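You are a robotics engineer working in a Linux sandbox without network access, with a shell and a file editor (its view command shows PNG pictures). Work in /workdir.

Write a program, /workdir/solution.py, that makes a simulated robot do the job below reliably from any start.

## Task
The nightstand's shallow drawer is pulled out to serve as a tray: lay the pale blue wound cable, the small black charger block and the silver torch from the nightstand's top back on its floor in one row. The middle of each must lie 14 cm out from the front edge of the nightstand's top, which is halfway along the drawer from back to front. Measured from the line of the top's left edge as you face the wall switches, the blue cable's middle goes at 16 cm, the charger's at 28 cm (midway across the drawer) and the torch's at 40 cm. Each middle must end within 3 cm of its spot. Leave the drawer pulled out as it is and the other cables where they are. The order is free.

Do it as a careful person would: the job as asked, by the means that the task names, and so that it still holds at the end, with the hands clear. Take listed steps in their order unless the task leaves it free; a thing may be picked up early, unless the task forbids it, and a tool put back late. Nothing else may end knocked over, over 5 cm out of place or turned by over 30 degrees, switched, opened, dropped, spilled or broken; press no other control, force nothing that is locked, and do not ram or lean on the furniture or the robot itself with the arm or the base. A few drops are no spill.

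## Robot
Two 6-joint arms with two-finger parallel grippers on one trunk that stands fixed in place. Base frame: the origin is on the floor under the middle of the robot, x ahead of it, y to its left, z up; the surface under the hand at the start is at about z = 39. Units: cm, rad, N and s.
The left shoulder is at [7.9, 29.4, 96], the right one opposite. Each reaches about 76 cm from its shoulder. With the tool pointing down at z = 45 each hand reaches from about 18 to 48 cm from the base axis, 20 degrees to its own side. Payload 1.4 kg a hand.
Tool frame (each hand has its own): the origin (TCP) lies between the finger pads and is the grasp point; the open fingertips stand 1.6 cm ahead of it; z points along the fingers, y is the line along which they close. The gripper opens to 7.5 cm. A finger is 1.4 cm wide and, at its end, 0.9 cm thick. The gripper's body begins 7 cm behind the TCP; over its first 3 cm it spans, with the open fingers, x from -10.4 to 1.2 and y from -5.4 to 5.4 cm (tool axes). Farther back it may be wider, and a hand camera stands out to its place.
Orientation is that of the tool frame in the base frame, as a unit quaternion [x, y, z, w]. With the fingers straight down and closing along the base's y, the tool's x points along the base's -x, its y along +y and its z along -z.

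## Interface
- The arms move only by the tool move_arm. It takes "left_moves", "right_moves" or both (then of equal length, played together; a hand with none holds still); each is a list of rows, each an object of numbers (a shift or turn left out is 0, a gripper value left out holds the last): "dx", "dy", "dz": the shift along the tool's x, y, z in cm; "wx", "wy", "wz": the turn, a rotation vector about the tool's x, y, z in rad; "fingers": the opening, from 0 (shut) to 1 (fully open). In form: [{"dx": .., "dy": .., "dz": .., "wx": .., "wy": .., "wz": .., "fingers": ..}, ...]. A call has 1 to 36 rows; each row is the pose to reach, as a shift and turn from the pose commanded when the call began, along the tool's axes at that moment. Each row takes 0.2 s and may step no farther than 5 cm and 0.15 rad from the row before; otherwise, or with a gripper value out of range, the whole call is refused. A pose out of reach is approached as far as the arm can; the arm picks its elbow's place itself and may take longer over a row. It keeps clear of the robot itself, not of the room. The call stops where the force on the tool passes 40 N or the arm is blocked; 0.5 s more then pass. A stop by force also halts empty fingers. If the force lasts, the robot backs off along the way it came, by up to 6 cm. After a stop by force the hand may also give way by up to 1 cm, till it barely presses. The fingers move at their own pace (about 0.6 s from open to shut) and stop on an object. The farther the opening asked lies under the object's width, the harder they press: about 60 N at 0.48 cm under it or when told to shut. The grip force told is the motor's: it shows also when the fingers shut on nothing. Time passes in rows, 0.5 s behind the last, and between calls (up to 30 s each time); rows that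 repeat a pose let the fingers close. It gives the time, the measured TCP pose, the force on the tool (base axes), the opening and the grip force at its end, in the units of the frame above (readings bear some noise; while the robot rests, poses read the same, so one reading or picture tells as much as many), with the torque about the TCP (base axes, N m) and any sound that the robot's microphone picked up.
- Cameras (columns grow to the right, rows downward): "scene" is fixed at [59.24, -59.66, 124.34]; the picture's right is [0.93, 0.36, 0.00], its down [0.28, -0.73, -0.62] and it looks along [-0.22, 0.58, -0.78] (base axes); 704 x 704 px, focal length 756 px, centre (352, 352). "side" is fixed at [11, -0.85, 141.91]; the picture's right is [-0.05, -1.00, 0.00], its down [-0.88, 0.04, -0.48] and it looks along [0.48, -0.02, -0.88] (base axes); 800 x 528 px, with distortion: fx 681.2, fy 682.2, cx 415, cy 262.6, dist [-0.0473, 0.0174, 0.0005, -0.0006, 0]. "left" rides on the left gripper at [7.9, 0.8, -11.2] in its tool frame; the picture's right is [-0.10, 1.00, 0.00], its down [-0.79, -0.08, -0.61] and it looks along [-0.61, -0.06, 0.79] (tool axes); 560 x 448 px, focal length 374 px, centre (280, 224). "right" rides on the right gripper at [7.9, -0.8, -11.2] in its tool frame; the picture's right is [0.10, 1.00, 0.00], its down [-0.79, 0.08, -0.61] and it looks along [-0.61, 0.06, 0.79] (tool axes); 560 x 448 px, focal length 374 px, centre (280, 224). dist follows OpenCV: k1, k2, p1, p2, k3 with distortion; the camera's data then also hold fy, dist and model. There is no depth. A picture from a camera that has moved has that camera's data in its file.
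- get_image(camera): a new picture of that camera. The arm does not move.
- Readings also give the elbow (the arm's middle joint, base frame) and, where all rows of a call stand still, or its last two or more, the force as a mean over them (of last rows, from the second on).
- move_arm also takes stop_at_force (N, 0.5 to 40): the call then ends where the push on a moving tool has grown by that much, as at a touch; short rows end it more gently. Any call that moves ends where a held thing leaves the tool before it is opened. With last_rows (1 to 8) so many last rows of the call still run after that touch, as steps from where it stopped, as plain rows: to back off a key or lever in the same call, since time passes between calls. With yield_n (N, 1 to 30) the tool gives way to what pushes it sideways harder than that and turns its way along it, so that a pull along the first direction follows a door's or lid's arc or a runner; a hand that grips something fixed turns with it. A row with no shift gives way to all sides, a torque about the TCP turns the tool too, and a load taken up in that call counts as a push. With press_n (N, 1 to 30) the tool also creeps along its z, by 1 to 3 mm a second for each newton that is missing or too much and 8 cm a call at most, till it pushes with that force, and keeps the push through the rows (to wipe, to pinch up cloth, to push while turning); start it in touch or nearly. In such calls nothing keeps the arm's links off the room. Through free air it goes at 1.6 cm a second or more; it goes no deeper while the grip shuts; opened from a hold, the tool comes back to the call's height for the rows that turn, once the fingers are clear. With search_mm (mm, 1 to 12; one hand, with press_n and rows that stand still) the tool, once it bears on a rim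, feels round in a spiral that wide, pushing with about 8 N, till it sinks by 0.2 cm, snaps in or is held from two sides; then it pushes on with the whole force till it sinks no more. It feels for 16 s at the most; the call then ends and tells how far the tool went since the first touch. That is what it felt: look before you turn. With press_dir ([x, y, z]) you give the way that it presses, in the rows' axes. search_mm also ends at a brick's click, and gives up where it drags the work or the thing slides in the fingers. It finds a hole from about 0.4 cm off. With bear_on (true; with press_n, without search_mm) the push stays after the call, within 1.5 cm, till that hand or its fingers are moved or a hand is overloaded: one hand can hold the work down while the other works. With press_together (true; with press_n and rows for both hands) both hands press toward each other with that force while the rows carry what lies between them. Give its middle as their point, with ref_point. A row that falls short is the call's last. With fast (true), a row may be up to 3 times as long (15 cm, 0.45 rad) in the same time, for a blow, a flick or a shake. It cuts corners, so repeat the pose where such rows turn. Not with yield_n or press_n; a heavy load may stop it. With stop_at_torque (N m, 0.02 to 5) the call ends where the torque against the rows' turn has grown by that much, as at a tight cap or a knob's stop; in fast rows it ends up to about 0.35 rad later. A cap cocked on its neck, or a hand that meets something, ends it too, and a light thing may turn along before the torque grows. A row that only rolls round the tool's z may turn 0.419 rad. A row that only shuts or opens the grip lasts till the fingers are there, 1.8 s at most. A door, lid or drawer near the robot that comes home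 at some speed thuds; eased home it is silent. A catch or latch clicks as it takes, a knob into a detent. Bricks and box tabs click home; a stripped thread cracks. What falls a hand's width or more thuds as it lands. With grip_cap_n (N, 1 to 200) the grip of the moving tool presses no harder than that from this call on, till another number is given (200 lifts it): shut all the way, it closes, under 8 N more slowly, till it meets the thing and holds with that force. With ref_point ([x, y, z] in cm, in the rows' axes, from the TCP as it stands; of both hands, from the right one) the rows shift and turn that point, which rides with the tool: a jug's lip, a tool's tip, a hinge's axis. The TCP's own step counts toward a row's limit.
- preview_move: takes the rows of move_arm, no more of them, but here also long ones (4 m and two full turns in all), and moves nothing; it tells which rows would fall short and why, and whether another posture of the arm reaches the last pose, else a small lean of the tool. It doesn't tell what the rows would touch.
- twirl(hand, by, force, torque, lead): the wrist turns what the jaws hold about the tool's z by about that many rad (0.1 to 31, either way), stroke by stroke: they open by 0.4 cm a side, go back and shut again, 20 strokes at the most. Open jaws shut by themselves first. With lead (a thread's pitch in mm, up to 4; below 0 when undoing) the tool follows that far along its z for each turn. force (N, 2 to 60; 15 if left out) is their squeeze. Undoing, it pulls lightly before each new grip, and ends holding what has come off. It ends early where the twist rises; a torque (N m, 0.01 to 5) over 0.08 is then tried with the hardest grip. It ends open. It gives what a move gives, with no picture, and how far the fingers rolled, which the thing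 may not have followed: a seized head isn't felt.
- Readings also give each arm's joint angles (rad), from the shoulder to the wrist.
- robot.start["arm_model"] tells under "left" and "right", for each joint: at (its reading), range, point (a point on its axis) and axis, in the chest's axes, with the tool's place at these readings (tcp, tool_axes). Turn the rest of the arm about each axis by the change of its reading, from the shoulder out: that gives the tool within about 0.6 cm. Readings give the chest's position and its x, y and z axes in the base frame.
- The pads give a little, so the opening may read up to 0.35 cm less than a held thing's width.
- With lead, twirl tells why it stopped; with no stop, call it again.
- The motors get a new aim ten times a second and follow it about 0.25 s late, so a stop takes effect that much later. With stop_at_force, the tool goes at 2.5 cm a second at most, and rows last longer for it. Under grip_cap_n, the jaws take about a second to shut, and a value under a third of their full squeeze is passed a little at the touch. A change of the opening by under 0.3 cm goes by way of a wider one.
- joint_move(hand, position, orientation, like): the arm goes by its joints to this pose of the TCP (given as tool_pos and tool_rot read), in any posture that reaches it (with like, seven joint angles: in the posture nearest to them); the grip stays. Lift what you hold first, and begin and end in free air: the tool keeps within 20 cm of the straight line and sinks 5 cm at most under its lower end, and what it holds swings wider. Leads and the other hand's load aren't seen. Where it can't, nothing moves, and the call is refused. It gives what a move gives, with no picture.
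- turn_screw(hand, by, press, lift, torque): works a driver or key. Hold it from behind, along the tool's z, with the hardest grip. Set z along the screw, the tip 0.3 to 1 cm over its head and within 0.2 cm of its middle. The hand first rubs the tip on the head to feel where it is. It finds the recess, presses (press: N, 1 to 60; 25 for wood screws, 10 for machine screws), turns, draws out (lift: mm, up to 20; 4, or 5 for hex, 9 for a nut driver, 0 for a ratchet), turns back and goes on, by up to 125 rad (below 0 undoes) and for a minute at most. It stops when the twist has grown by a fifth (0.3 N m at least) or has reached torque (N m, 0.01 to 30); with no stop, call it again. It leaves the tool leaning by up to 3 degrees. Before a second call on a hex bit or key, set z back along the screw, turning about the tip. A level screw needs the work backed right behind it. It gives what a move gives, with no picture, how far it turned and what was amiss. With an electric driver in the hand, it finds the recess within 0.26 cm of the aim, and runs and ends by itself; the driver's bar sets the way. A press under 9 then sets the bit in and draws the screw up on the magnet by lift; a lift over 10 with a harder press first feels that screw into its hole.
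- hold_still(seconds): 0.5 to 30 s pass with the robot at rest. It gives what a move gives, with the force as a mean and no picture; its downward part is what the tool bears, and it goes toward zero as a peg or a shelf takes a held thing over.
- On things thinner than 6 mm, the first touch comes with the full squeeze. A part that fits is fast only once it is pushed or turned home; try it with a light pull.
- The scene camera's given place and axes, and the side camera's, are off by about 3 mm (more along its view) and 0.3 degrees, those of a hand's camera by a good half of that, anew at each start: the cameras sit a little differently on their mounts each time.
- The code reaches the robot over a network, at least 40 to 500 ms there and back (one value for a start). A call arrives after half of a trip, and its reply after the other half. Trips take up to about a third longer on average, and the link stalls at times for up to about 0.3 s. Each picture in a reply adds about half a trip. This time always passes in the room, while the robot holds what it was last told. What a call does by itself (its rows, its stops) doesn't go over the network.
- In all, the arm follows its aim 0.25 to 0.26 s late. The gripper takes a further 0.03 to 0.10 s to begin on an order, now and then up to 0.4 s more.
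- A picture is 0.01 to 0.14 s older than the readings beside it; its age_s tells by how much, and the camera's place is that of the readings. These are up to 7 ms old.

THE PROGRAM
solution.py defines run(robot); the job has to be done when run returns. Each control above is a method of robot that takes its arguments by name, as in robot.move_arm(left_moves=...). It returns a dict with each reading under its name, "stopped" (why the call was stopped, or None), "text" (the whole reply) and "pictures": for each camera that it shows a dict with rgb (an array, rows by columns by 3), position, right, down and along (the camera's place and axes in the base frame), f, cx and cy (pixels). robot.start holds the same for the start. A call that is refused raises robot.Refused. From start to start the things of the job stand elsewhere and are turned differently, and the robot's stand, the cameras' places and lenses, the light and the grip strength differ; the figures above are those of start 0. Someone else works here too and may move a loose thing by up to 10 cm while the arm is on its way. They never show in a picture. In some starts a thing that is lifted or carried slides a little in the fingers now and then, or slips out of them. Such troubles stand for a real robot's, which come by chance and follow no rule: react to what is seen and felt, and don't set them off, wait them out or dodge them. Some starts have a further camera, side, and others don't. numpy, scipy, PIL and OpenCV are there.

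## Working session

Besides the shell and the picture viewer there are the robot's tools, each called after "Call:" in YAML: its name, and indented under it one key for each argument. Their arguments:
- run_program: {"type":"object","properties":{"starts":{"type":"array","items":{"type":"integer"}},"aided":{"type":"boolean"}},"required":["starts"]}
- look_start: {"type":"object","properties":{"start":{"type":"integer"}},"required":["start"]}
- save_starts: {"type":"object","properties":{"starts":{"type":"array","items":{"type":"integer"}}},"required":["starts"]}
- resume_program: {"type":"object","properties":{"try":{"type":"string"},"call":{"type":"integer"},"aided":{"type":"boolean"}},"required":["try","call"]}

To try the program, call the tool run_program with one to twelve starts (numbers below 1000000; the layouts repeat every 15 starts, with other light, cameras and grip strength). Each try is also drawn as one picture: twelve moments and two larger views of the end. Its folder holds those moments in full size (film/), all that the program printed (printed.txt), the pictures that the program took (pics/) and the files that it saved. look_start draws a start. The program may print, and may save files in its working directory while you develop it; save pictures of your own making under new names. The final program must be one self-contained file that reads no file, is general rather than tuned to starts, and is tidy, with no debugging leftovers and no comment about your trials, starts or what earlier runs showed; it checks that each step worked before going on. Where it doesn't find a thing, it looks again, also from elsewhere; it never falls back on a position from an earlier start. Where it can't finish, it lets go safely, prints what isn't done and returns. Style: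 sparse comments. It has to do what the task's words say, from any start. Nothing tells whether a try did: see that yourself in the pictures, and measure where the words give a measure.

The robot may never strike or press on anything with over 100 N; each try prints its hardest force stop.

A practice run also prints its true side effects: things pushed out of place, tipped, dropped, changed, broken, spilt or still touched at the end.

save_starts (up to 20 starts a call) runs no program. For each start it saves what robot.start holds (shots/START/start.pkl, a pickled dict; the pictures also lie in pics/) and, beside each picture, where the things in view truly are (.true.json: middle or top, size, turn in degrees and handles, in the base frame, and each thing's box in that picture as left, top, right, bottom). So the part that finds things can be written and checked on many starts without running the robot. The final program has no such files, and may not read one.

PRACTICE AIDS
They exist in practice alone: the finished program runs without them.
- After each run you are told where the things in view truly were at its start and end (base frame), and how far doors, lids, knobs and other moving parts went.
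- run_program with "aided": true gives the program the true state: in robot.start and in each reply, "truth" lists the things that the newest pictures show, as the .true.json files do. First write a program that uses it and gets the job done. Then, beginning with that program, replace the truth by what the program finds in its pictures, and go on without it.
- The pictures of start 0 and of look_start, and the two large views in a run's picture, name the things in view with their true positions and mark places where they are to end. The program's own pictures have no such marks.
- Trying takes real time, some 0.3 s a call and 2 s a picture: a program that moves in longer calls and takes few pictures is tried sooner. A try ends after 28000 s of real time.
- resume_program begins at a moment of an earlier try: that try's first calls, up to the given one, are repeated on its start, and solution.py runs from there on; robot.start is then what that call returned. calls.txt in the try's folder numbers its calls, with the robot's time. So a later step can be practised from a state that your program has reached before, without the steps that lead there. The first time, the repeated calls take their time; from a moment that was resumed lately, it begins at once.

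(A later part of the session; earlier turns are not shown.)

```bash
cd /workdir/dev; ls; cat mk.sh; ls ../runs | tail -5; cat ../runs/067_*/trace.txt 2>/dev/null | head -120
```

```text
aided_tail.py
bench.py
build.py
cab.py
col.py
collect_tail.py
data.py
dev_tail.py
exp2_tail.py
exp3_tail.py
exp4_tail.py
exp5_tail.py
exp6_tail.py
exp7_tail.py
exp8_tail.py
exp9_tail.py
exp_tail.py
final_v2.py
final_v4.py
final_v5.py
gr.py
gr2.py
gr3.py
grip_tail.py
hand.py
herr.py
herr2.py
hovdata.py
lib.py
mk.sh
mkbench.py
mkdrag.sh
mkdrop.sh
mkgrip.sh
mont.py
old
p1_head.py
p2_see.py
p3_arm.py
p4_job.py
pil.py
replay.py
show.py
show2.py
shp.py
stereo.py
sub.py
t_61210.py
t_al.py
t_body.py
t_body2.py
t_body3.py
t_close.py
t_cmp.py
t_crowd.py
t_dim.py
t_drag.py
t_false.py
t_find.py
t_find2.py
t_flip.py
t_flip2.py
t_flip3.py
t_hov.py
t_margin.py
t_ns.py
t_ortho.py
t_ov.py
t_pose.py
t_shadow.py
t_sight.py
t_sight2.py
t_sight3.py
t_solid.py
t_stand.py
t_stand2.py
t_stat.py
t_surv.py
t_torch.py
t_z.py
tclear.py
tdrop.py
tfar.py
tplan.py
tr.sh
wf.py
#!/bin/bash
# mk.sh [dev|noside]
cd /workdir/dev
cat p1_head.py p2_see.py p3_arm.py p4_job.py > ../solution.py
if [ -n "$1" ]; then cat dev_tail.py >> ../solution.py; echo "NO_SIDE = $([ $1 = noside ] && echo True || echo False)" >> ../solution.py; fi
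python -m py_compile ../solution.py
067_start61210
067_start61211
067_start731005
067_start90003
067_start90006
#7 surveyT torch [ 69.9 -25.2]0 minf e0.2/0 cable [50.9 16.2]23 minf e0.1/-5 charg [51.8  7. ]2 minf e0.1/2 D [33.0, 0.0, 39.0]
#7 surveyT torch [ 67.  -30.1]1 minf e0.7/1 cable [58.6 12.9]163 minf e0.5/-3 charg [56.5  2.6]2 minf e0.6/2 D [38.0, -5.0, 39.0]
#7 surveyT torch [ 66.  -18.8]1 minf e0.8/1 cable [53.3 22.1]-137 minf e0.8/-2 charg [52.1 12.6]-3 minf e0.7/-3 D [33.0, 5.0, 39.0]
#7 surveyT torch [ 66.9 -29.9]-0 minf e0.9/-0 cable [58.5 12.8]165 minf e0.5/-1 charg [56.6  2.4]0 minf e0.4/0 D [38.0, -4.9, 39.0]
#7 surveyT torch [ 70.3 -25.5]1 minf e0.8/1 cable [57.8 20.4]-10 minf e0.9/0 charg [56.9  7.6]1 minf e0.6/1 D [38.0, 0.0, 39.0]
#7 surveyT torch [ 70.2 -24.6]1 minf e1.6/1 cable [57.6 21.6]-6 minf e2.1/4 charg [57.   8.3]-1 minf e1.3/-1 D [38.0, 0.1, 39.0]
#7 surveyT torch [ 61.9 -27.9]3 minf e1.5/3 cable [53.5 11.7]-122 minf e1.0/-1 charg [51.9  3.1]-4 minf e1.1/-4 D [33.0, -5.0, 39.0]
#7 surveyT torch [ 70.1 -25.8]-1 minf e0.5/-1 cable [57.7 19.9]-14 minf e0.4/-4 charg [55.6  7.1]179 minf e1.1/179 D [38.0, 0.0, 39.0]
#7 surveyT torch [ 69.4 -25.3]-1 minf e0.3/-1 cable [50.9 16.4]22 minf e0.1/-6 charg [51.6  7.1]-2 minf e0.1/-2 D [33.0, 0.0, 39.0]
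#7 surveyT torch [ 67.  -29.4]-177 minf e1.2/-177 cable [58.5 12.7]165 minf e0.4/-1 charg [56.6  2.4]-1 minf e0.4/-1 D [38.0, -5.0, 39.0]
```

```bash
cd /workdir/dev; cat p1_head.py; cat p4_job.py
```

```text
"""Lays the blue cable, the charger and the torch in a row in the nightstand's open drawer."""
import itertools
from dataclasses import dataclass

import cv2
import numpy as np
from scipy import ndimage, optimize
from scipy.spatial.transform import Rotation

# Lengths are in cm, angles in degrees.
# Nightstand frame: origin under the middle of the top's front edge, x to the wall, y to the left.
TOP_Z, FLOOR_Z = 52.0, 39.0
TOP = (0.0, 43.0, -28.0, 28.0)
FLOOR = (-28.2, 0.0, -23.55, 23.55)
WHOLE_FLOOR = (-28.2, 6.0, -23.55, 23.55)  # with the part under the top
PANEL = (-30.0, -28.2, -25.3, 25.3)
LEFT_SIDE = (-28.2, 6.0, 23.55, 25.0)
RIGHT_SIDE = (-28.2, 6.0, -25.0, -23.55)
PANEL_Z, SIDE_Z = 49.6, 48.2
SOLIDS = [(TOP, TOP_Z), (WHOLE_FLOOR, FLOOR_Z), (PANEL, PANEL_Z), (LEFT_SIDE, SIDE_Z), (RIGHT_SIDE, SIDE_Z),
          ((43.0, 99.0, -99.0, 99.0), 199.0),   # wall
          ((-99.0, 43.0, 31.0, 99.0), 59.0),    # left bed
          ((-99.0, 43.0, -99.0, -38.0), 58.0),  # right bed
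          ((-2.0, 43.0, 34.0, 99.0), 90.0), ((0.0, 43.0, -99.0, -42.0), 105.0)]  # pillows
CLUTTER_HEIGHT = 2.8

ROW_OUT = 14.0
FROM_LEFT = {"torch": 40.0, "cable": 16.0, "charger": 28.0}
GOOD_ENOUGH, SURELY_WITHIN = 1.7, 2.5  # of the 3 cm allowed, the rest is left for errors of sight
ROUNDS = 20
THINNEST_GRIP, THICKEST_GRIP = 1.9, 6.5

HANDS = ("left", "right")
ARM_AXIS = {"left": np.array([6.0, 30.0]), "right": np.array([6.0, -30.0])}
SHOULDER_OUT, SHOULDER_Z = 2.0, 96.0
SHOULDER_STOP = 1.99  # rad; the sagging arm meets its stop before the reading does
UPPER_ARM, FOREARM, WRIST_LINK = 26.4, 25.23, 7.4
TRUNK_FRONT = 22.0  # the forearm stays ahead of this
WRIST_IN_TOOL = np.array([-4.4, 0.0, -16.63])
FULL_GAP = 7.5
PAD_BEHIND = 0.2  # the pads bear this far behind the point that the hand's camera aims them at
FINGERS_DOWN = Rotation.from_quat([0, 1, 0, 0])
MAX_TILT = 52
CARRY_Z, TRAVEL_Z, STATION_Z = 60.0, 63.0, 86.0
AHEAD, ASIDE = -20, 100  # bearings from the arm's axis, outward: over the drawer, and out of the cameras' sight
OVERVIEWS = ((40, -25, 24), (14, 0, 18), (14, 0, -10))  # y, heading and tilt of the left hand
HOVER, CLOSE, LOW_CARRY = 6.0, 2.6, 5.0  # heights over the grasp
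TOUCH_LAG = 1.1  # the joints' friction alone holds the hand less far above its aim


def wrap(angle):
    return (angle + 180.0) % 360.0 - 180.0


def turned(xy, angle):
    c, s = np.cos(np.radians(angle)), np.sin(np.radians(angle))
    xy = np.asarray(xy, float)
    return np.stack([c * xy[..., 0] - s * xy[..., 1], s * xy[..., 0] + c * xy[..., 1]], -1)


@dataclass
class Frame:
    """A level frame: where the nightstand stands, or where a thing's middle lies on the surface z."""
    xy: np.ndarray
    yaw: float
    z: float = 0.0

    def to_base(self, points):
        points = np.array(points, float)
        points[..., :2] = turned(points[..., :2], self.yaw) + self.xy
        points[..., 2:] += self.z
        return points

    def from_base(self, points):
        points = np.array(points, float)
        points[..., :2] = turned(points[..., :2] - self.xy, -self.yaw)
        points[..., 2:] -= self.z
        return points


def block(x0, x1, y0, y1, z0, z1):
    return np.array(list(itertools.product((x0, x1), (y0, y1), (z0, z1))), float)


def drum(*sections):
    """A round body along x, from (x, radius) sections that each rest on the surface."""
    a = np.radians(np.arange(0, 360, 30))
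    return np.vstack([np.c_[np.full(len(a), x), r * np.cos(a), r + r * np.sin(a)] for x, r in sections])


def lump(x, y, rx, ry, z0, z1):
    a = np.radians(np.arange(0, 360, 36))
    rings = ((0.7, z0), (1.0, (z0 + z1) / 2), (0.7, z1))
    return np.vstack([np.c_[x + k * rx * np.cos(a), y + k * ry * np.sin(a), np.full(len(a), z)] for k, z in rings])


def chamfered(x0, x1, y0, y1, z0, z1, cut):
    return np.vstack([block(x0 + a, x1 - a, y0 + b, y1 - b, z0 + c, z1 - c) for a, b, c in cut * (1 - np.eye(3))])


# Convex parts of each thing, about its middle, with x along its length.
SHAPES = {
    "torch": [drum((-8.35, 1.6), (2.3, 1.75)), drum((2.3, 1.75), (4.3, 2.15), (8.35, 2.2))],
    "cable": [lump(-1.9, 0.9, 1.7, 1.75, 0.0, 2.1), lump(2.1, 1.0, 1.75, 1.65, 0.0, 2.1),
              lump(0.0, 0.9, 1.2, 1.2, 0.0, 2.2), block(-3.6, -2.4, -2.15, 0.15, 1.2, 1.9),
              np.vstack([block(0.1, 0.6, -1.35, -0.25, 0.1, 0.8), block(2.9, 3.4, -2.35, -1.15, 0.1, 0.7)])],
    "charger": [chamfered(-2.9, 1.3, -1.8, 1.8, 0.0, 2.3, 0.25)],
}
# Ways to hold each thing: the point gripped, the hand's turn from the thing's x, the width there, a cost.
GRIPS = {
    "torch": [((x, 0.0), turn, 3.4 + abs(turn) / 25, cost + (turn / 7) ** 2) for turn in (-15, 0, 15)
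              for x, cost in ((-1.5, 1), (-2.5, 0), (-3.5, 1.2), (-4.5, 3), (-6, 4), (-7, 6), (-7.6, 12),
                              (-8.2, 20), (-8.8, 30), (0, 4), (1, 6))]
    + [((x, 0.0), 0, 4.4, 2 * x) for x in (5.5, 7)],
    # One finger passes between the cable's plugs, as the low one gives it too little to hold on to.
    "cable": [((-1.05 - turn / 38, 0.4), turn, 4.2 + abs(turn) / 24, ((turn - 12) / 13) ** 2)
              for turn in range(-33, 49, 9)] + [((1.8, 0.2), 0, 5.0, 18.0)],
    "charger": [((-0.8, 0.0), turn, 3.6 + abs(turn) / 22, (turn / 10) ** 2) for turn in range(-30, 31, 10)]
    + [((-2.2, 0.0), 0, 3.6, 9.0), ((0.0, 0.0), 90, 5.8, 10.0)],
}
LEANS = {"torch": range(-21, 22, 7), "cable": range(-8, 9, 4), "charger": range(-8, 9, 4)}
SQUARING = {"torch": 1.0, "cable": 0.4, "charger": 1.0}  # the share of the hand's turn that the closing fingers pass on
GRIP_FORCE = {"torch": 200, "cable": 20, "charger": 200}  # N
LONGEST_LEVER = 5.0  # gripped farther from its middle, a thing is drawn along instead of lifted
CROWDING_COST = {TOP_Z: 8, FLOOR_Z: 22}  # in the drawer, what crowds the hand is mostly wood that does not yield
MOST_CROWDING, MOST_SQUEEZE = 1.3, 1.7
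DRAG_COST, DRAG_LENGTH = 30.0, 6.0
DRAG_PRESS = 1.2  # how far the soft arm aims below the thing's back


# A tool pose is (x, y, z, heading, tilt, lean): fingers down, then leaned about the heading,
# tilted toward it, and closing across it.
def rotation(pose):
    angles = np.asarray(pose, float)[..., 3:] * (1, -1, 1)
    return Rotation.from_euler("ZYX", angles, degrees=True) * FINGERS_DOWN


def raised(pose, height):
    return pose + np.array([0, 0, height, 0, 0, 0])


def reach_margin(hand, poses):
    """How far inside the arm's limits the poses lie, in cm or a like measure of angle."""
    axes = rotation(poses).as_matrix()
    wrist = poses[:, :3] + axes @ WRIST_IN_TOOL
    out = wrist[:, :2] - ARM_AXIS[hand]
    radius = np.linalg.norm(out, axis=1)
    out = np.c_[out / radius[:, None], np.zeros(len(poses))]
    across = np.cross([0, 0, 1], out)
    pitch = np.arctan2(axes[:, 2, 2], (axes[:, :, 2] * out).sum(1))
    link = out * np.cos(pitch)[:, None] + np.outer(np.sin(pitch), [0, 0, 1])
    roll = np.arccos(np.clip((np.cross(across, link) * axes[:, :, 0]).sum(1), -1, 1))
    r = radius - SHOULDER_OUT - WRIST_LINK * np.cos(pitch)
    z = wrist[:, 2] - SHOULDER_Z - WRIST_LINK * np.sin(pitch)
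    span, slope = np.hypot(r, z), np.arctan2(z, r)
    upper = slope + np.arccos(np.clip((UPPER_ARM**2 + span**2 - FOREARM**2) / (2 * UPPER_ARM * span), -1, 1))
    fore = slope - np.arccos(np.clip((FOREARM**2 + span**2 - UPPER_ARM**2) / (2 * FOREARM * span), -1, 1))
    bend = fore - pitch
    inward = np.degrees(np.arctan2(out[:, 1], out[:, 0])) * -np.sign(ARM_AXIS[hand][1])
    lowest = np.interp(inward, (49, 55, 63), (-0.46, -0.28, -0.16))  # the upper arm has to clear the trunk
    off_trunk = wrist[:, 0] - WRIST_LINK * link[:, 0] - TRUNK_FRONT
    return np.min([51.3 - span, 15 * (upper - lowest), off_trunk, 10 * (2.05 - roll),
                   10 * (1.77 - bend), 10 * (bend + 1.29)], axis=0)


def reachable(hand, pose):
    """The pose, tilted to keep the arm off its limits, and drawn in if nothing else brings it within reach."""
    inward = ARM_AXIS[hand] - pose[:2]
    inward /= np.linalg.norm(inward)
    draws, tilts = np.array(list(itertools.product(np.arange(0, 5, 0.25), range(-8, 9, 2)))).T
    poses = pose + np.outer(draws, [*inward, 0, 0, 0, 0]) + np.outer(tilts, [0, 0, 0, 0, 1, 0])
    margin = np.where(poses[:, 4] <= MAX_TILT, reach_margin(hand, poses), -1.0)
    return poses[np.argmin(16 * draws + np.abs(tilts) + 12 * np.maximum(1.2 - margin, 0) + 1000 * (margin <= 0))]


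def twist(hand, poses):
    out = poses[..., :2] - ARM_AXIS[hand]
    return wrap(poses[..., 3] - np.degrees(np.arctan2(out[..., 1], out[..., 0])))


def between(hand, start, goal, shares):
    """Poses at these shares of the way, which swings round the arm's axis."""
    ends = []
    for pose in (start, goal):
        x, y = pose[:2] - ARM_AXIS[hand]
        ends.append(np.r_[np.hypot(x, y), np.degrees(np.arctan2(y, x)), pose[2], twist(hand, pose), pose[4:]])
    poses = ends[0] + np.outer(shares, ends[1] - ends[0])
    poses[:, 3] += poses[:, 1]
    poses[:, :2] = ARM_AXIS[hand] + turned(poses[:, :1] * (1, 0), poses[:, 1])
    return poses


def tip_depth(poses, gap):
    """How far the lowest corner of the fingertips lies under the TCP."""
    up = np.abs(rotation(poses).as_matrix()[..., 2, :])
    return 0.7 * up[..., 0] + (gap / 2 + 0.9) * up[..., 1] + 1.6 * up[..., 2]


def strain(hand, poses, margin):
    return 3 * np.maximum(1.6 - margin, 0) + (twist(hand, poses) / 90) ** 2


def hand_balls(gap):
    """Balls (x, y, z, radius) in the tool frame that cover the fingers, the body and the camera."""
    finger = [(0.3, 0.45, 0.8, 0.5), (-0.6, 0.45, 0.6, 0.5), (0.2, 0.5, -1.0, 0.6), (-2.3, 0.5, -1.0, 0.6),
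              (0.2, 0.7, -3.5, 0.8), (-4.6, 0.7, -3.2, 0.8), (-7.2, 0.8, -4.8, 0.8), (-9.7, 0.8, -5.6, 0.8)]
    balls = [(x, side * (gap / 2 + y), z, r) for x, y, z, r in finger for side in (1, -1)]
    balls += [(x, y, z, 1.0) for x in (0.3, -4.6, -9.5) for y in (-4.5, 0, 4.5) for z in (-7.8, -10)]
    balls += [(8.3, -0.8, -12, 1.7), (8.3, 0.8, -12, 1.7), (4.5, 0, -12.2, 1.2), (-4.4, 0, -16.6, 4.0)]
    return np.array(balls)


CELL = 0.25
MAP_X, MAP_Y = np.arange(-32, 45, CELL), np.arange(-30, 30, CELL)
MAP = np.stack(np.meshgrid(MAP_X, MAP_Y, indexing="ij"), -1)
ON_TOP = MAP[..., 0] > 0


def within(xy, rectangle, margin=0.0):
    x0, x1, y0, y1 = rectangle
    x, y = xy[..., 0], xy[..., 1]
    return (x > x0 + margin) & (x < x1 - margin) & (y > y0 + margin) & (y < y1 - margin)


def cells(xy):
    return (np.clip(np.rint((xy[..., 0] - MAP_X[0]) / CELL).astype(int), 0, len(MAP_X) - 1),
            np.clip(np.rint((xy[..., 1] - MAP_Y[0]) / CELL).astype(int), 0, len(MAP_Y) - 1))


def spot(stand, name):
    return stand.to_base([-ROW_OUT, TOP[3] - FROM_LEFT[name]])


class Room:
    """Distances to the furniture and to the loose things that lie on it."""

    def __init__(self, stand, clutter):
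        self.stand = stand
        self.to_clutter = ndimage.distance_transform_edt(~clutter) * CELL

    def crowding(self, poses, gap, underside=0.0):
        """How much of the clearance that the hand's pose errors call for is missing; endless if the wood is too near.

        The top counts as solid down to the underside given, so by default the way straight up is free as well.
        """
        balls = hand_balls(gap)
        centres = np.einsum("nij,kj->nki", rotation(poses).as_matrix(), balls[:, :3]) + poses[:, None, :3]
        centres[..., 2] += balls[:, 2] > 0  # the fingertips are meant to come down to the surface
        p = self.stand.from_base(centres)
        x, y, z = p[..., 0], p[..., 1], p[..., 2]
        above = z - np.where(x > 0, TOP_Z, FLOOR_Z) - CLUTTER_HEIGHT
        to_things = np.where((x > 0) & (z < underside), np.inf, np.hypot(self.to_clutter[cells(p)], above.clip(0)))
        to_solids = np.inf
        for (x0, x1, y0, y1), height in SOLIDS:
            bottom = underside if height == TOP_Z else 0.0
            gaps = np.maximum([x0 - x, y0 - y, bottom - z], [x - x1, y - y1, z - height])
            to_solids = np.minimum(to_solids, np.linalg.norm(gaps.clip(0), axis=0))
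        wanted = 0.6 + 0.11 * np.hypot(balls[:, 0], balls[:, 2])
        missing = wanted + balls[:, 3] - np.minimum(to_things, to_solids)
        return np.where(to_solids - balls[:, 3] < wanted / 2, np.inf, missing.clip(0)).max(1)

    def squeeze(self, name, middles, yaws, level):
        """How far the thing, laid in these ways, comes within a finger's width of others and of its ground's rim."""
        hull = cv2.convexHull(np.vstack(SHAPES[name])[:, :2].astype(np.float32))[:, 0]
        outline = np.vstack([hull + share * (np.roll(hull, 1, axis=0) - hull) for share in (0, 0.25, 0.5, 0.75)])
        p = self.stand.from_base(middles[:, None] + turned(outline[None], yaws[:, None]))
        (x0, x1, y0, y1), x, y = TOP if level == TOP_Z else FLOOR, p[..., 0], p[..., 1]
        free = np.min([self.to_clutter[cells(p)], x - x0, x1 - x, y - y0, y1 - y], axis=0)
        return np.maximum(2.0 - free.min(1), 0)


@dataclass
class Grasp:
    hand: str
    pose: np.ndarray
    gap: float
    held: Frame  # how the thing lies once the fingers have squared it
    cost: float

    @property
    def lifts(self):
        return np.linalg.norm(self.pose[:2] - self.held.xy) < LONGEST_LEVER


def likeness(poses, failed):
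    """A cost for poses like those that failed."""
    return sum(6 * np.exp(-((wrap(poses - pose) / (2, 2, 2, 20, 8, 10)) ** 2).sum(1)) for pose in failed)


def grasps(room, name, place, failed):
    """Reachable ways to take the thing, best first."""
    found = []
    waist = np.vstack(SHAPES[name])[:, 2].mean()
    slants = np.array(list(itertools.product(range(-16, MAX_TILT + 1, 4), LEANS[name])), float)
    for (point, turn, width, cost), flip, hand in itertools.product(GRIPS[name], (0, 180), HANDS):
        heading, squared = wrap(place.yaw + turn + flip), place.yaw + SQUARING[name] * turn * (turn < 90)
        held = Frame(place.to_base(point) - turned(point, squared), squared, place.z)
        for gap in sorted({min(width + spare, FULL_GAP) for spare in (1.6, 2.4, 3.2)}):
            poses = np.c_[np.tile([*place.to_base(point), 0, heading], (len(slants), 1)), slants]
            heights = 0.25 + tip_depth(poses, gap)
            poses[:, 2] = place.z + heights
            ahead = (heights - waist) * np.tan(np.radians(poses[:, 4])) - PAD_BEHIND
            poses[:, :2] -= np.outer(ahead, turned((1, 0), heading))
            margin = np.minimum(reach_margin(hand, poses), reach_margin(hand, raised(poses, HOVER)))
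            poses, margin = poses[margin > 0], margin[margin > 0]
            if not len(poses):
                continue
            crowding = room.crowding(poses, gap)
            lean = poses[:, 5] / max(LEANS[name])
            costs = (cost + (poses[:, 4] / 20) ** 2 + 10 * lean**2 + strain(hand, poses, margin)
                     + CROWDING_COST[place.z] * crowding + 1.5 * (width + 3.2 - gap) ** 2 + likeness(poses, failed))
            found += [Grasp(hand, poses[i], gap, held, costs[i])
< truncated 35 characters >rgsort(costs)[:2] if crowding[i] < MOST_CROWDING]
    return sorted(found, key=lambda grasp: grasp.cost)


def best_release(room, name, grasp, level, middles, turns, costs):
    """Of these ways to lay the held thing on that level, the one that costs least with its risks."""
    held = grasp.held
    poses = np.tile(raised(grasp.pose, level - held.z), (len(middles), 1))
    poses[:, :2] = middles + turned(grasp.pose[:2] - held.xy, turns)
    poses[:, 3] = wrap(poses[:, 3] + turns)
    margin = np.minimum(*(reach_margin(grasp.hand, raised(poses, h)) for h in (0, CARRY_Z - level - 1)))
    keep = margin > 0.3
    if not keep.any():
        return np.inf, None
    poses, middles, turns, margin = poses[keep], middles[keep], turns[keep], margin[keep]
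    squeeze = room.squeeze(name, middles, held.yaw + turns, level)
    crowding = room.crowding(poses, grasp.gap)
    costs = costs[keep] + 12 * crowding + 4 * squeeze + strain(grasp.hand, poses, margin) + np.abs(turns) / 90
    costs[(crowding > MOST_CROWDING) | (squeeze > MOST_SQUEEZE)] = np.inf
    for i in np.argsort(costs)[:min(np.isfinite(costs).sum(), 60)]:
        way = between(grasp.hand, grasp.pose, poses[i], np.linspace(0.1, 0.9, 9))
        way[:, 2] = CARRY_Z
        if reach_margin(grasp.hand, way).min() > 0:
            return costs[i], poses[i]
    return np.inf, None


def into_drawer(room, name, grasp):
    """Lays the thing on its spot or else, to be taken up anew, as near as the hand has room."""
    steps = (0, 0.7, -0.7, 2, -2, 4, -4, 6, -6)
    options = np.array(list(itertools.product(steps, (*steps, 8, -8), range(-180, 180, 10))), float)
    off, turns = np.linalg.norm(options[:, :2], axis=1), options[:, 2]
    askew = np.sin(np.radians(grasp.held.yaw + turns - room.stand.yaw)) ** 2 * (name == "torch")
    detour = (5 if grasp.held.z == TOP_Z else 12) + 0.3 * off + 0.8 * np.maximum(options[:, 0], 0) + askew
    costs = np.where(off < 1.2, 2 * off + 14 * askew, detour)
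    return best_release(room, name, grasp, FLOOR_Z, spot(room.stand, name) + options[:, :2], turns, costs)


def way_out(stand, name, place):
    """The bearing along which to slide the thing: on the top to the front edge, in the drawer to its spot."""
    x, y = spot(stand, name) - place.xy
    return stand.yaw + 180 if place.z == TOP_Z else np.degrees(np.arctan2(y, x))


def drawn_along(room, name, grasp):
    """Draws the held thing over its ground to where it is easier to take."""
    options = np.array(list(itertools.product((4, 6, 8), range(-30, 31, 10))), float)
    middles = grasp.held.xy + turned(options[:, :1] * (1, 0), way_out(room.stand, name, grasp.held) + options[:, 1])
    costs = 20 - options[:, 0] + (options[:, 1] / 20) ** 2
    return best_release(room, name, grasp, grasp.held.z, middles, np.zeros(len(options)), costs)


def carry_height(room, name, grasp, release):
    """Low within the drawer, if the thing and the hand have room all the way; else clear of all on the top."""
    way = raised(between(grasp.hand, grasp.pose, release, np.linspace(0.1, 0.9, 9)), LOW_CARRY)
    turns = way[:, 3] - grasp.pose[3]
    middles = way[:, :2] + turned(grasp.held.xy - grasp.pose[:2], turns)
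    low = (grasp.held.z == FLOOR_Z and reach_margin(grasp.hand, way).min() > 0
           and room.crowding(way, grasp.gap).max() < MOST_CROWDING
           and room.squeeze(name, middles, grasp.held.yaw + turns, FLOOR_Z).max() < MOST_SQUEEZE)
    return way[0, 2] if low else CARRY_Z


@dataclass
class Move:
    name: str
    grasp: Grasp
    release: np.ndarray
    cost: float
    height: float = CARRY_Z

    @property
    def final_yaw(self):
        return self.grasp.held.yaw + self.release[3] - self.grasp.pose[3]


def drags(room, name, place, failed):
    """Ways to slide the thing out of a tight place with the shut fingertips on its back."""
    slants = np.array(list(itertools.product(range(-180, 180, 15), range(-16, 49, 8), range(-48, 49, 8))), float)
    for part, swerve, hand in itertools.product(SHAPES[name][:3], (-35, 0, 35), HANDS):
        way = turned((1.0, 0.0), way_out(room.stand, name, place) + swerve)
        tip = place.to_base([*part[:, :2].mean(0), part[:, 2].max()]) - np.r_[0.7 * way, 0]
        poses = np.c_[np.tile(tip, (len(slants), 1)), slants]
        poses[:, :3] -= rotation(poses).apply([0, 0, 1.3]) - (0, 0, 0.4)
        slide = np.r_[DRAG_LENGTH * way, 0, 0, 0, 0]
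        margin = np.min([reach_margin(hand, raised(poses + share * slide, height))
                         for share, height in ((0, -DRAG_PRESS), (1, -DRAG_PRESS), (1, HOVER))], axis=0)
        poses, margin = poses[margin > 0], margin[margin > 0]
        if not len(poses):
            continue
        crowding = np.max([room.crowding(raised(poses + slide, -DRAG_PRESS), 0), room.crowding(poses, 0, SIDE_Z),
                           room.crowding(raised(poses, CLOSE), 0, SIDE_Z)], axis=0)
        squeeze = room.squeeze(name, (place.xy + slide[:2])[None], np.array([place.yaw]), place.z)
        costs = (DRAG_COST + ((poses[:, 4:] / 25) ** 2).sum(1) + (swerve / 35) ** 2 + np.linalg.norm(tip[:2] - place.xy)
                 + strain(hand, poses, margin) + CROWDING_COST[FLOOR_Z] * crowding + 2 * squeeze
                 + likeness(poses, failed))
        i = np.argmin(np.where(crowding < MOST_CROWDING, costs, np.inf))
        if crowding[i] < MOST_CROWDING:
            yield Move(name, Grasp(hand, poses[i], 0.0, place, costs[i]), poses[i] + slide, costs[i])


def plan(room, name, place, failed):
    """The best move of the thing toward its spot, or None."""
    best, least = None, np.inf
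    for grasp in grasps(room, name, place, failed)[:30]:
        if grasp.cost < least:
            cost, release = (into_drawer if grasp.lifts else drawn_along)(room, name, grasp)
            if grasp.cost + cost < least:
                least = grasp.cost + cost
                best = Move(name, grasp, release, least, carry_height(room, name, grasp, release))
    if least > DRAG_COST and place.z == FLOOR_Z:
        best = min(filter(None, [best, *drags(room, name, place, failed)]), key=lambda move: move.cost, default=None)
    return best


class Job:
    def __init__(self, robot):
        self.robot = robot
        self.arms = {hand: Arm(robot, hand) for hand in HANDS}
        self.cameras = [camera for camera in ("scene", "side") if camera in robot.start["pictures"]]
        self.stand = None
        self.others = None
        self.views = []
        self.places = dict.fromkeys(FROM_LEFT)
        self.yaws = dict.fromkeys(FROM_LEFT)
        self.doubted = {}
        self.laid = dict.fromkeys(FROM_LEFT, False)  # set down by the hand, rather than dropped or slid
        self.failed = {name: [] for name in FROM_LEFT}
        self.moves = dict.fromkeys(FROM_LEFT, 0)

    def view(self, camera):
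        return View(self.robot.get_image(camera=camera)["pictures"][camera], self.arms.get(camera))

    def overviews(self, arm):
        """The drawer, the top and its side edge, seen from above by the hand's camera."""
        arm.swing(AHEAD)
        side = 1 if arm.hand == "left" else -1
        poses = [np.array([35.0, side * y, 87.0, side * heading, tilt, 0]) for y, heading, tilt in OVERVIEWS]
        views = [self.view(arm.hand) for pose in poses if arm.move(pose)]
        arm.park()
        return views

    def survey(self, thorough):
        """Finds the nightstand and the things with the fixed cameras and, if thorough, with the hands' too."""
        for arm in self.arms.values():
            arm.park()
        fixed = [self.view(camera) for camera in self.cameras]
        moving = [view for arm in self.arms.values() for view in self.overviews(arm)] if thorough else []
        self.stand = self.stand or find_stand(fixed, moving)
        if not self.stand:
            return
        self.views = [view.align(self.stand) for view in fixed]
        marks = landmarks(self.views, self.stand)
        self.views += [view.align(self.stand, marks) for view in moving]
        if self.others is None:
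            self.others = clutter(self.views, self.stand) & ~ON_TOP
        for name, least in LEAST_MATCH.items():
            least -= 0.1 * thorough
            self.places[name] = find_thing(self.views, self.stand, name, least, self.others, self.yaws[name])

    def miss(self, name):
        """How far the thing lies from its spot, if it is seen on the drawer's floor."""
        place = self.places[name]
        return np.linalg.norm(place.xy - spot(self.stand, name)) if place and place.z == FLOOR_Z else np.inf

    def todo(self):
        return [name for name, moves in self.moves.items()
                if not self.laid[name] or self.miss(name) > min(GOOD_ENOUGH + 0.2 * moves, SURELY_WITHIN)]

    def approach(self, name, place, grasp, confirmed):
        """Brings the open hand round the thing by its camera; gives the pose that it came down on, or None."""
        # A large offset, a poor match or an early touch may mean that the thing was moved, till a survey confirms it.
        leeway, least_match, highest_touch = (5.0, LEAST_MATCH[name] - 0.05, 1.8) if confirmed else (2.8, 0.57, 1.2)
        arm, seen = self.arms[grasp.hand], place
        point = place.from_base(grasp.pose[:2])
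        trust = (0.5, 1.0) if name == "torch" else (1.0, 1.0)  # seen end on, the torch's length tells little
        clear, heights = arm.go_over(raised(grasp.pose, HOVER), FULL_GAP), [CLOSE + 1, CLOSE]
        while clear and heights:
            seen = sight(self.view(arm.hand), name, Frame(seen.xy, seen.yaw, place.z), least_match)
            offset = seen and trust * (place.from_base(seen.to_base(point)) - point)
            if seen is None or np.linalg.norm(offset) > leeway or abs(wrap(seen.yaw - place.yaw)) > 25:
                print(f"The {name} does not lie as the survey showed.")
                return None
            pose = reachable(arm.hand, grasp.pose + np.r_[turned(offset, place.yaw), 0, 0, 0, 0])
            clear = (arm.move(raised(pose, arm.aim[2] - pose[2]), 1.0, grasp.gap)
                     and arm.move(raised(pose, heights.pop(0)), 1.0))
        touch = arm.touch_down(pose) if clear else None
        if touch is None or touch > highest_touch:
            print(f"The hand met something above the {name}.")
            self.failed[name].append(grasp.pose)
            return None
        return pose

    def transfer(self, move):
        """Carries out the move; false if the thing was not taken up."""
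        name, grasp, release = move.name, move.grasp, move.release
        arm, place = self.arms[grasp.hand], self.places[name]
        confirmed = name in self.doubted and np.linalg.norm(self.doubted[name] - place.xy) < 1.0
        self.doubted[name] = place.xy
        pose = self.approach(name, place, grasp, confirmed)
        if pose is None:
            self.failed[name] += [grasp.pose] * int(confirmed)
            return False
        # The arm's own error, as seen at the grasp, turns with it round its axis.
        swing = twist(arm.hand, pose) - pose[3] - twist(arm.hand, release) + release[3]
        shift = turned(pose[:2] - grasp.pose[:2], swing)
        release = reachable(arm.hand, release + np.r_[shift, 0, 0, pose[4] - grasp.pose[4], 0])
        z = move.height if grasp.lifts else arm.pose[2]
        del self.doubted[name]
        self.laid[name], self.yaws[name] = False, None
        taken = arm.shut(GRIP_FORCE[name]) and arm.lift(z)
        if not taken:
            print(f"The fingers got no firm hold of the {name}.")
            self.failed[name].append(grasp.pose)
            if arm.holding and arm.pose[2] > pose[2] + 1.5:
                arm.set_down(pose)
        elif arm.set_down(release) and arm.holding:
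            self.moves[name] += 1
            self.laid[name], self.yaws[name] = grasp.lifts, move.final_yaw
        elif arm.holding:
            print(f"The way is blocked: the {name} goes back.")
            if not (arm.lift(z) and arm.set_down(pose)) and arm.holding:
                arm.touch_down(raised(arm.aim, FLOOR_Z - arm.aim[2]))
        arm.let_go(grasp.gap)
        return taken

    def drag(self, move):
        """Slides the thing with the shut fingertips on its back; false if they did not come to bear on it."""
        name, arm, place = move.name, self.arms[move.grasp.hand], self.places[move.name]
        self.failed[name].append(move.grasp.pose)
        self.laid[name], self.yaws[name] = False, None
        if not arm.go_over(raised(move.release, HOVER), 0):
            return False
        seen = sight(self.view(arm.hand), name, place, 0.4) or place
        shift = np.r_[(seen.xy - place.xy).clip(-1.5, 1.5), 0, 0, 0, 0]
        start, end = (reachable(arm.hand, pose + shift) for pose in (move.grasp.pose, move.release))
        there = arm.move(raised(end, CLOSE), 2.0) and arm.move(raised(start, CLOSE), 1.0)
        touch = arm.touch_down(start) if there else None
        bearing = touch is not None and abs(touch) < 1.2 and arm.move(raised(arm.aim, -DRAG_PRESS), 0.5)
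        # The hand leaves on the level in any case, as it may be under the top.
        return arm.move(raised(end, arm.aim[2] - end[2]), 0.7) and bearing

    def next_move(self, names):
        """The torch goes first, as it needs room in the drawer; then whichever is easier to take."""
        moves = [plan(Room(self.stand, clutter(self.views, self.stand, name, place)), name, place, self.failed[name])
                 for name, place in self.places.items() if place and name in names]
        first = "torch" if len(self.failed["torch"]) < 3 else None
        return min(filter(None, moves), key=lambda move: (move.name != first, move.cost), default=None)

    def work(self):
        failures = 0
        for _ in range(ROUNDS):
            thorough = failures > 1 or len(self.cameras) < 2
            self.survey(thorough)
            todo = self.todo()
            if not todo:
                return
            move = self.next_move(["torch"] if "torch" in todo and not thorough else todo)
            if move:
                carry_out = self.transfer if move.grasp.gap else self.drag
                failures = 0 if carry_out(move) else failures + 1
            else:
                failures += 2
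            if failures > 7:
                break
        self.survey(True)


def run(robot):
    job = Job(robot)
    job.work()
    for name in FROM_LEFT:
        if not job.places[name]:
            print(f"Not done: the {name} was not found.")
        elif job.miss(name) == np.inf:
            print(f"Not done: the {name} still lies on the top.")
        elif not job.laid[name]:
            print(f"Not done: the {name} fell or slid to {job.miss(name):.1f} cm from its spot and was not laid anew.")
        else:
            verdict = "Done" if job.miss(name) <= SURELY_WITHIN else "Not done"
            print(f"{verdict}: the {name} lies {job.miss(name):.1f} cm from its spot.")
```

```bash
cd /workdir/dev; cat p2_see.py
```

```text
WOODWORK = [block(*TOP, 20.0, TOP_Z), block(*PANEL, 37.8, PANEL_Z), block(*LEFT_SIDE, 38.0, SIDE_Z),
            block(*RIGHT_SIDE, 38.0, SIDE_Z), block(*FLOOR, 38.0, FLOOR_Z), block(43.0, 45.0, -42.7, 28.7, 20.0, 124.0)]
DRAWER_MOUTH = np.array([(x, y, z) for x, z in ((FLOOR[0], PANEL_Z), (FLOOR[1], SIDE_Z)) for y in FLOOR[2:]])
FINGER = np.vstack([block(-0.8, 0.8, -0.15, 0.95, 0.0, 1.8), block(-10.4, 1.3, -0.15, 2.3, -7.0, -5.0)])
PALM = block(-10.4, 1.6, -5.6, 5.6, -10.0, -6.6)
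LEAST_MATCH = {"torch": 0.6, "cable": 0.45, "charger": 0.6}
PRONGS = np.array([[(x, y, 1.15) for x in (1.8, 2.1, 2.4, 2.7) for y in (-0.7, -0.55, 0.55, 0.7)]])


def ramp(values, low, high):
    return np.clip((values - low) / (high - low), 0, 1)


def blurred(image, sigma):
    return cv2.GaussianBlur(image, (0, 0), sigma)


def grown(mask, radius):
    size = 2 * round(radius) + 1
    return cv2.dilate(mask.astype(np.uint8), cv2.getStructuringElement(cv2.MORPH_ELLIPSE, (size, size)))


def filled(outlines, shape):
    mask = np.zeros(shape, np.uint8)
    for outline in outlines:
        cv2.fillConvexPoly(mask, np.rint(outline * 16).astype(np.int32), 1, cv2.LINE_8, 4)
    return mask


def climb(score, start, steps):
    """The highest score near start, and the parameters that give it."""
    simplex = start + np.vstack([np.zeros(len(start)), np.diag(steps)])
    best = optimize.minimize(lambda p: -score(p), start, method="Nelder-Mead",
                             options=dict(initial_simplex=simplex, xatol=0.05, fatol=np.inf, maxfev=200))
    return -best.fun, best.x


def highest(results):
    return max(results, key=lambda result: result[0])


def peaks(scores, count, spacing):
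    found = np.argwhere(scores == ndimage.maximum_filter(scores, spacing))
    return found[np.argsort(-scores[tuple(found.T)])[:count]]


def surface(stand, height):
    """The map's cells as points at that height over the top and the drawer's floor."""
    return stand.to_base(np.dstack([MAP, np.where(ON_TOP, TOP_Z, FLOOR_Z) + height]))


class View:
    """A picture with its camera, and how much each pixel looks like wood or like one of the things."""

    def __init__(self, picture, arm=None):
        self.position = np.array(picture["position"], float)
        self.axes = np.array([picture[key] for key in ("right", "down", "along")], float)
        self.focal = np.array([picture["f"], picture.get("fy", picture["f"])])
        self.centre = np.array([picture["cx"], picture["cy"]]) - 0.5
        self.distortion = picture.get("dist", [0.0] * 5)
        red, green, blue = cv2.split(np.log(blurred(picture["rgb"].astype(np.float32), 0.7) + 6))
        plain = red - green <= max(0.25, np.percentile(red - green, 10))
        redness = red - green - np.median((red - green)[plain])
        self.wood = ramp(redness, 0.17, 0.35)
        wooden = self.wood >= self.wood.max()
        tint = blue - red - np.median((blue - red)[plain])
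        bluish = ramp(tint, 0.09, 0.2)
        light = green - np.median(red[wooden])
        shade = np.minimum(ndimage.uniform_filter((red - np.median(red[wooden])) * wooden, 41)
                           / (ndimage.uniform_filter(wooden * 1.0, 41) + 0.01), 0).astype(np.float32)
        self.looks = {"cable": (1 - self.wood) * bluish,
                      "torch": (1 - self.wood) * (1 - bluish) * ramp(light - shade, -0.25, 0.15),
                      "charger": (1 - self.wood) * (1 - bluish) * ramp(light - 2 * tint, 0.3, 0.0)}
        self.free = np.ones_like(self.wood)
        self.pivot, self.play, self.slack = self.position, 0.4, 0.25
        if arm:
            finger = FINGER + (0, arm.gap / 2, 0)
            parts = [rotation(arm.pose).apply(part) + arm.pose[:3] for part in (finger, finger * (1, -1, 1), PALM)]
            self.free -= self.silhouette(parts)
            self.pivot, self.play, self.slack = arm.pose[:3], 3.0, 0.75
            mirrored = redness / max(np.median(redness[wooden]), 0.5)  # from near, the torch's flanks mirror the wood
            self.looks["torch"] = ramp(mirrored, 0.75, 0.45) * (1 - bluish) * ramp(light - shade, -0.5, -0.1)
        self.shows = {TOP_Z: self.free, FLOOR_Z: self.free}

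    def project(self, points):
        p = (points - self.position) @ self.axes.T
        depth = np.maximum(p[..., 2], 0.5)
        x, y = p[..., 0] / depth, p[..., 1] / depth
        k1, k2, p1, p2, k3 = self.distortion
        r = np.minimum(x * x + y * y, 1.2)
        gain = 1 + r * (k1 + r * (k2 + r * k3))
        bent = [x * gain + 2 * p1 * x * y + p2 * (r + 2 * x * x), y * gain + p1 * (r + 2 * y * y) + 2 * p2 * x * y]
        return np.clip(np.stack(bent, -1) * self.focal + self.centre, -30000, 30000).astype(np.float32)

    def scale(self, point):
        return self.focal[0] / max((point - self.position) @ self.axes[2], 8.0)

    def sample(self, image, points, corner=(0, 0)):
        return cv2.remap(image, self.project(points) - np.float32(corner), None, cv2.INTER_LINEAR)

    def outlines(self, parts):
        return [cv2.convexHull(self.project(part))[:, 0] for part in parts]

    def silhouette(self, parts):
        return filled(self.outlines(parts), self.wood.shape)

    def woodwork(self, stand):
        return self.silhouette([stand.to_base(part) for part in WOODWORK])

    def edges(self, sigma):
        """Weights that add up highest over a silhouette that covers the wood and runs along its rim."""
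        around = blurred(self.wood * self.free, sigma) / (blurred(self.free, sigma) + 1e-3)
        return ((self.wood - around) / sigma + 0.03 * (around > 0.95)) * self.free

    def align(self, stand, marks=None):
        """Turns the camera within its play till it sees the nightstand, and the marks on it, where they are."""
        position, axes = self.position, self.axes

        def fit(angles, edges):
            turn = Rotation.from_rotvec(angles @ axes, degrees=True)
            self.position, self.axes = self.pivot + turn.apply(position - self.pivot), turn.apply(axes)
            score = (edges[0] * self.woodwork(stand)).sum() - 4 * (angles @ angles) / self.play**2
            if marks is not None and len(marks):
                score -= self.sample(edges[0], marks[None]).sum() * (CELL * self.scale(marks.mean(0))) ** 2
            return score

        grid = np.linspace(-2, 2, 9) * self.play
        _, best = search(fit, [self], grid, grid, 3 + 2 * self.play)
        fit(best, [self.wood])
        top = self.silhouette([stand.to_base(WOODWORK[0])])
        mouth = self.silhouette([stand.to_base(DRAWER_MOUTH)])
        lid = self.silhouette([stand.to_base(block(*TOP, TOP_Z, TOP_Z))])
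        self.shows = {TOP_Z: self.free * (top | self.woodwork(stand)), FLOOR_Z: self.free * (mouth > lid)}
        return self

    def mapped(self, image, stand, height):
        """The image laid onto the map, with zero where the surface is out of sight."""
        points = surface(stand, height)
        on_top, on_floor = (self.sample(image * self.shows[z], points) for z in (TOP_Z, FLOOR_Z))
        return on_top * within(MAP, TOP) + on_floor * within(MAP, FLOOR)

    def match(self, name, place, shown, close_up=False):
        """Up to 1 where, of the pixels shown, the thing's silhouette has its colour and the rim round it has not."""
        outlines = self.outlines([place.to_base(part) for part in SHAPES[name]])
        rim = max(round(0.8 * self.scale(place.to_base([0, 0, 1]))), 2)
        corners = np.vstack(outlines)
        low = np.maximum(corners.min(0).astype(int) - rim, 0)
        high = np.minimum(corners.max(0).astype(int) + rim + 2, self.wood.shape[::-1])
        if (high <= low).any():
            return 0.0
        window = np.s_[low[1]:high[1], low[0]:high[0]]
        shown, look = shown[window], self.looks[name][window]
        body = filled([outline - low for outline in outlines], shown.shape)
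        inside, around = body * shown, (cv2.blur(body * 255, (2 * rim + 1,) * 2) * (1 - body)) * shown
        whole = max(body.sum(), 1 if close_up else 0.7 * sum(map(cv2.contourArea, outlines)))
        contrast = (inside * look).sum() / (inside.sum() + 1) - (around * look).sum() / (around.sum() + 1)
        if name == "charger":
            contrast += 0.1 * self.sample(1 - self.wood[window], place.to_base(PRONGS), low).mean()
        return max(contrast, 0.0) * min(1.3 * inside.sum() / whole, 1.0)


def search(fit, views, xs, ys, sigma):
    """The three parameters at which fit(parameters, edges of the views) is highest: first on a grid, then finely."""
    coarse, fine = ([view.edges(s) for view in views] for s in (sigma, 3))
    scores = np.array([[fit(np.array([x, y, 0.0]), coarse) for y in ys] for x in xs])
    steps = np.full(3, xs[1] - xs[0])
    results = []
    for i, j in peaks(scores, 3, 3):
        _, rough = climb(lambda p: fit(p, coarse), np.array([xs[i], ys[j], 0.0]), steps)
        results.append(climb(lambda p: fit(p, fine), rough, steps / 3))
    return highest(results)


def fit_stand(views, xs, ys):
    def fit(p, edges):
        return sum((edge * view.woodwork(Frame(p[:2], p[2]))).sum() for view, edge in zip(views, edges))

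    return search(fit, views, xs, ys, 8)[1]


def find_stand(fixed, moving):
    """Where the nightstand stands: roughly by all views together, then by each fixed camera. None if unseen."""
    rough = fit_stand(fixed + moving, np.arange(38, 67, 1.5), np.arange(-15, 15.5, 1.5))
    near = np.linspace(-3, 3, 5)
    fits = [fit_stand([view], rough[0] + near, rough[1] + near) for view in fixed]
    mean = np.mean([p for p in fits if np.linalg.norm((p - rough)[:2]) < 5] or [rough], axis=0)
    stand = Frame(mean[:2], mean[2])
    seen = any(((view.wood - 0.3) * view.woodwork(stand)).sum() > 0 for view in fixed + moving)
    return stand if seen else None


def candidates(view, stand, name):
    """The likeliest places of the thing, by its footprint against the view laid onto the top and onto the floor."""
    yaws, kernels, found = np.arange(0, 180, 15), [], []
    for yaw in yaws:
        parts = [turned(part[:, :2], yaw)[:, ::-1].astype(np.float32) / CELL + 42 for part in SHAPES[name]]
        body = filled([cv2.convexHull(part)[:, 0] for part in parts], (85, 85))
        rim = grown(body, 5) - grown(body, 2)
        kernels.append(body / body.sum() - rim / rim.sum())
    for level, ground in ((TOP_Z, TOP), (FLOOR_Z, WHOLE_FLOOR)):
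        points = stand.to_base(np.dstack([MAP, np.full(ON_TOP.shape, level + 1.3)]))
        look = view.sample(view.looks[name] * view.shows[level], points) * within(MAP, ground)
        scores = [cv2.filter2D(look, -1, kernel, borderType=cv2.BORDER_CONSTANT) for kernel in kernels]
        best, which = np.max(scores, 0), np.argmax(scores, 0)
        found += [(best[i, j], Frame(stand.to_base(MAP[i, j]), stand.yaw + yaws[which[i, j]], level))
                  for i, j in peaks(best, 2, 25)]
    return [place for score, place in sorted(found, key=lambda guess: -guess[0])[:2] if score > 0.2]


def half_turns(name, place, step):
    """The place, and the same turned on the spot by that step again and again."""
    pivot = np.vstack(SHAPES[name])[:, :2].mean(0)
    return [Frame(place.to_base(pivot) - turned(pivot, place.yaw + turn), place.yaw + turn, place.z)
            for turn in range(0, 360, step)]


def find_thing(views, stand, name, least_match, others, likely_yaw):
    """Where the thing lies, or None if no view shows it well enough. Others is a map of what else is in the drawer."""
    def matches(place):
        return [view.match(name, place, view.shows[place.z]) for view in views]

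    def evidence(place):
        return np.sort(matches(place)) - 0.15 * others[cells(stand.from_base(place.xy))]

    def fitted(start):
        score, p = climb(lambda p: sum(matches(Frame(p[:2], 10 * p[2], start.z))),
                         np.r_[start.xy, start.yaw / 10], [0.6, 0.6, 1.0])
        return score, Frame(p[:2], wrap(10 * p[2]), start.z)

    def merit(score, place):
        if place.z == TOP_Z:  # at the top's edge, only the flank that stands out past the wood tells head from tail
            score = (score + sum(view.match(name, place, view.free) for view in views)) / 2
        return score + 0.03 * len(views) * (likely_yaw is not None and abs(wrap(place.yaw - likely_yaw)) < 45)

    guesses = [guess for view in views for guess in candidates(view, stand, name)]
    fits = [fitted(start) for guess in guesses for start in half_turns(name, guess, 90 if name == "charger" else 180)]
    if not fits:
        return None
    best = max((place for _, place in fits), key=lambda place: evidence(place)[-2:].sum())
    _, best = highest((merit(score, place), place) for score, place in fits
                      if place.z == best.z and np.linalg.norm(place.xy - best.xy) < 3)
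    return best if evidence(best)[-1] > least_match else None


def sight(view, name, place, least_match):
    """Where a hand's camera sees the thing that is expected at the place, or None if it is not near there."""
    def shifted(p):
        return Frame(place.xy + p[:2], place.yaw + 10 * p[2], place.z + p[3])

    def score(p):
        doubt = (p[:2] @ p[:2]) / 1.5**2 + (p[2] / 2) ** 2 + (p[3] / 0.7) ** 2
        return view.match(name, shifted(p), view.free, close_up=True) - 0.012 * doubt

    grid = [np.array([x, y, 0, 0]) for x in np.arange(-3, 3.1, 1.5) for y in np.arange(-3, 3.1, 1.5)]
    value, best = climb(score, max(grid, key=score), [0.6, 0.6, 0.8, 0.4])
    return shifted(best) if value > least_match else None


def clutter(views, stand, name=None, place=None):
    """The map's cells that no view shows to be bare wood, leaving out the thing named."""
    taken = np.zeros(ON_TOP.shape, bool)
    for height in (0.3, 1.4):
        layer = within(MAP, TOP, 0.8) | within(MAP, FLOOR, 0.8)
        ground = layer.copy()
        for view in views:
            bare = view.wood
            if name:
                own = view.silhouette([place.to_base(part) for part in SHAPES[name]])
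                bare = np.maximum(bare, grown(own, (0.8 + view.slack) * view.scale(place.to_base([0, 0, 1]))))
            layer &= grown(ground & (view.mapped(bare, stand, height) < 0.5), view.slack / CELL) > 0
        taken |= layer
    return taken


def landmarks(views, stand):
    """Points on the small loose things that the views show."""
    taken = clutter(views, stand)
    wide = grown(grown(~taken, 3.0 / CELL) == 0, 4.0 / CELL) > 0
    inner = within(MAP, TOP, 3.0) | within(MAP, FLOOR, 3.0)
    return surface(stand, 0.9)[taken & inner & ~wide]
```

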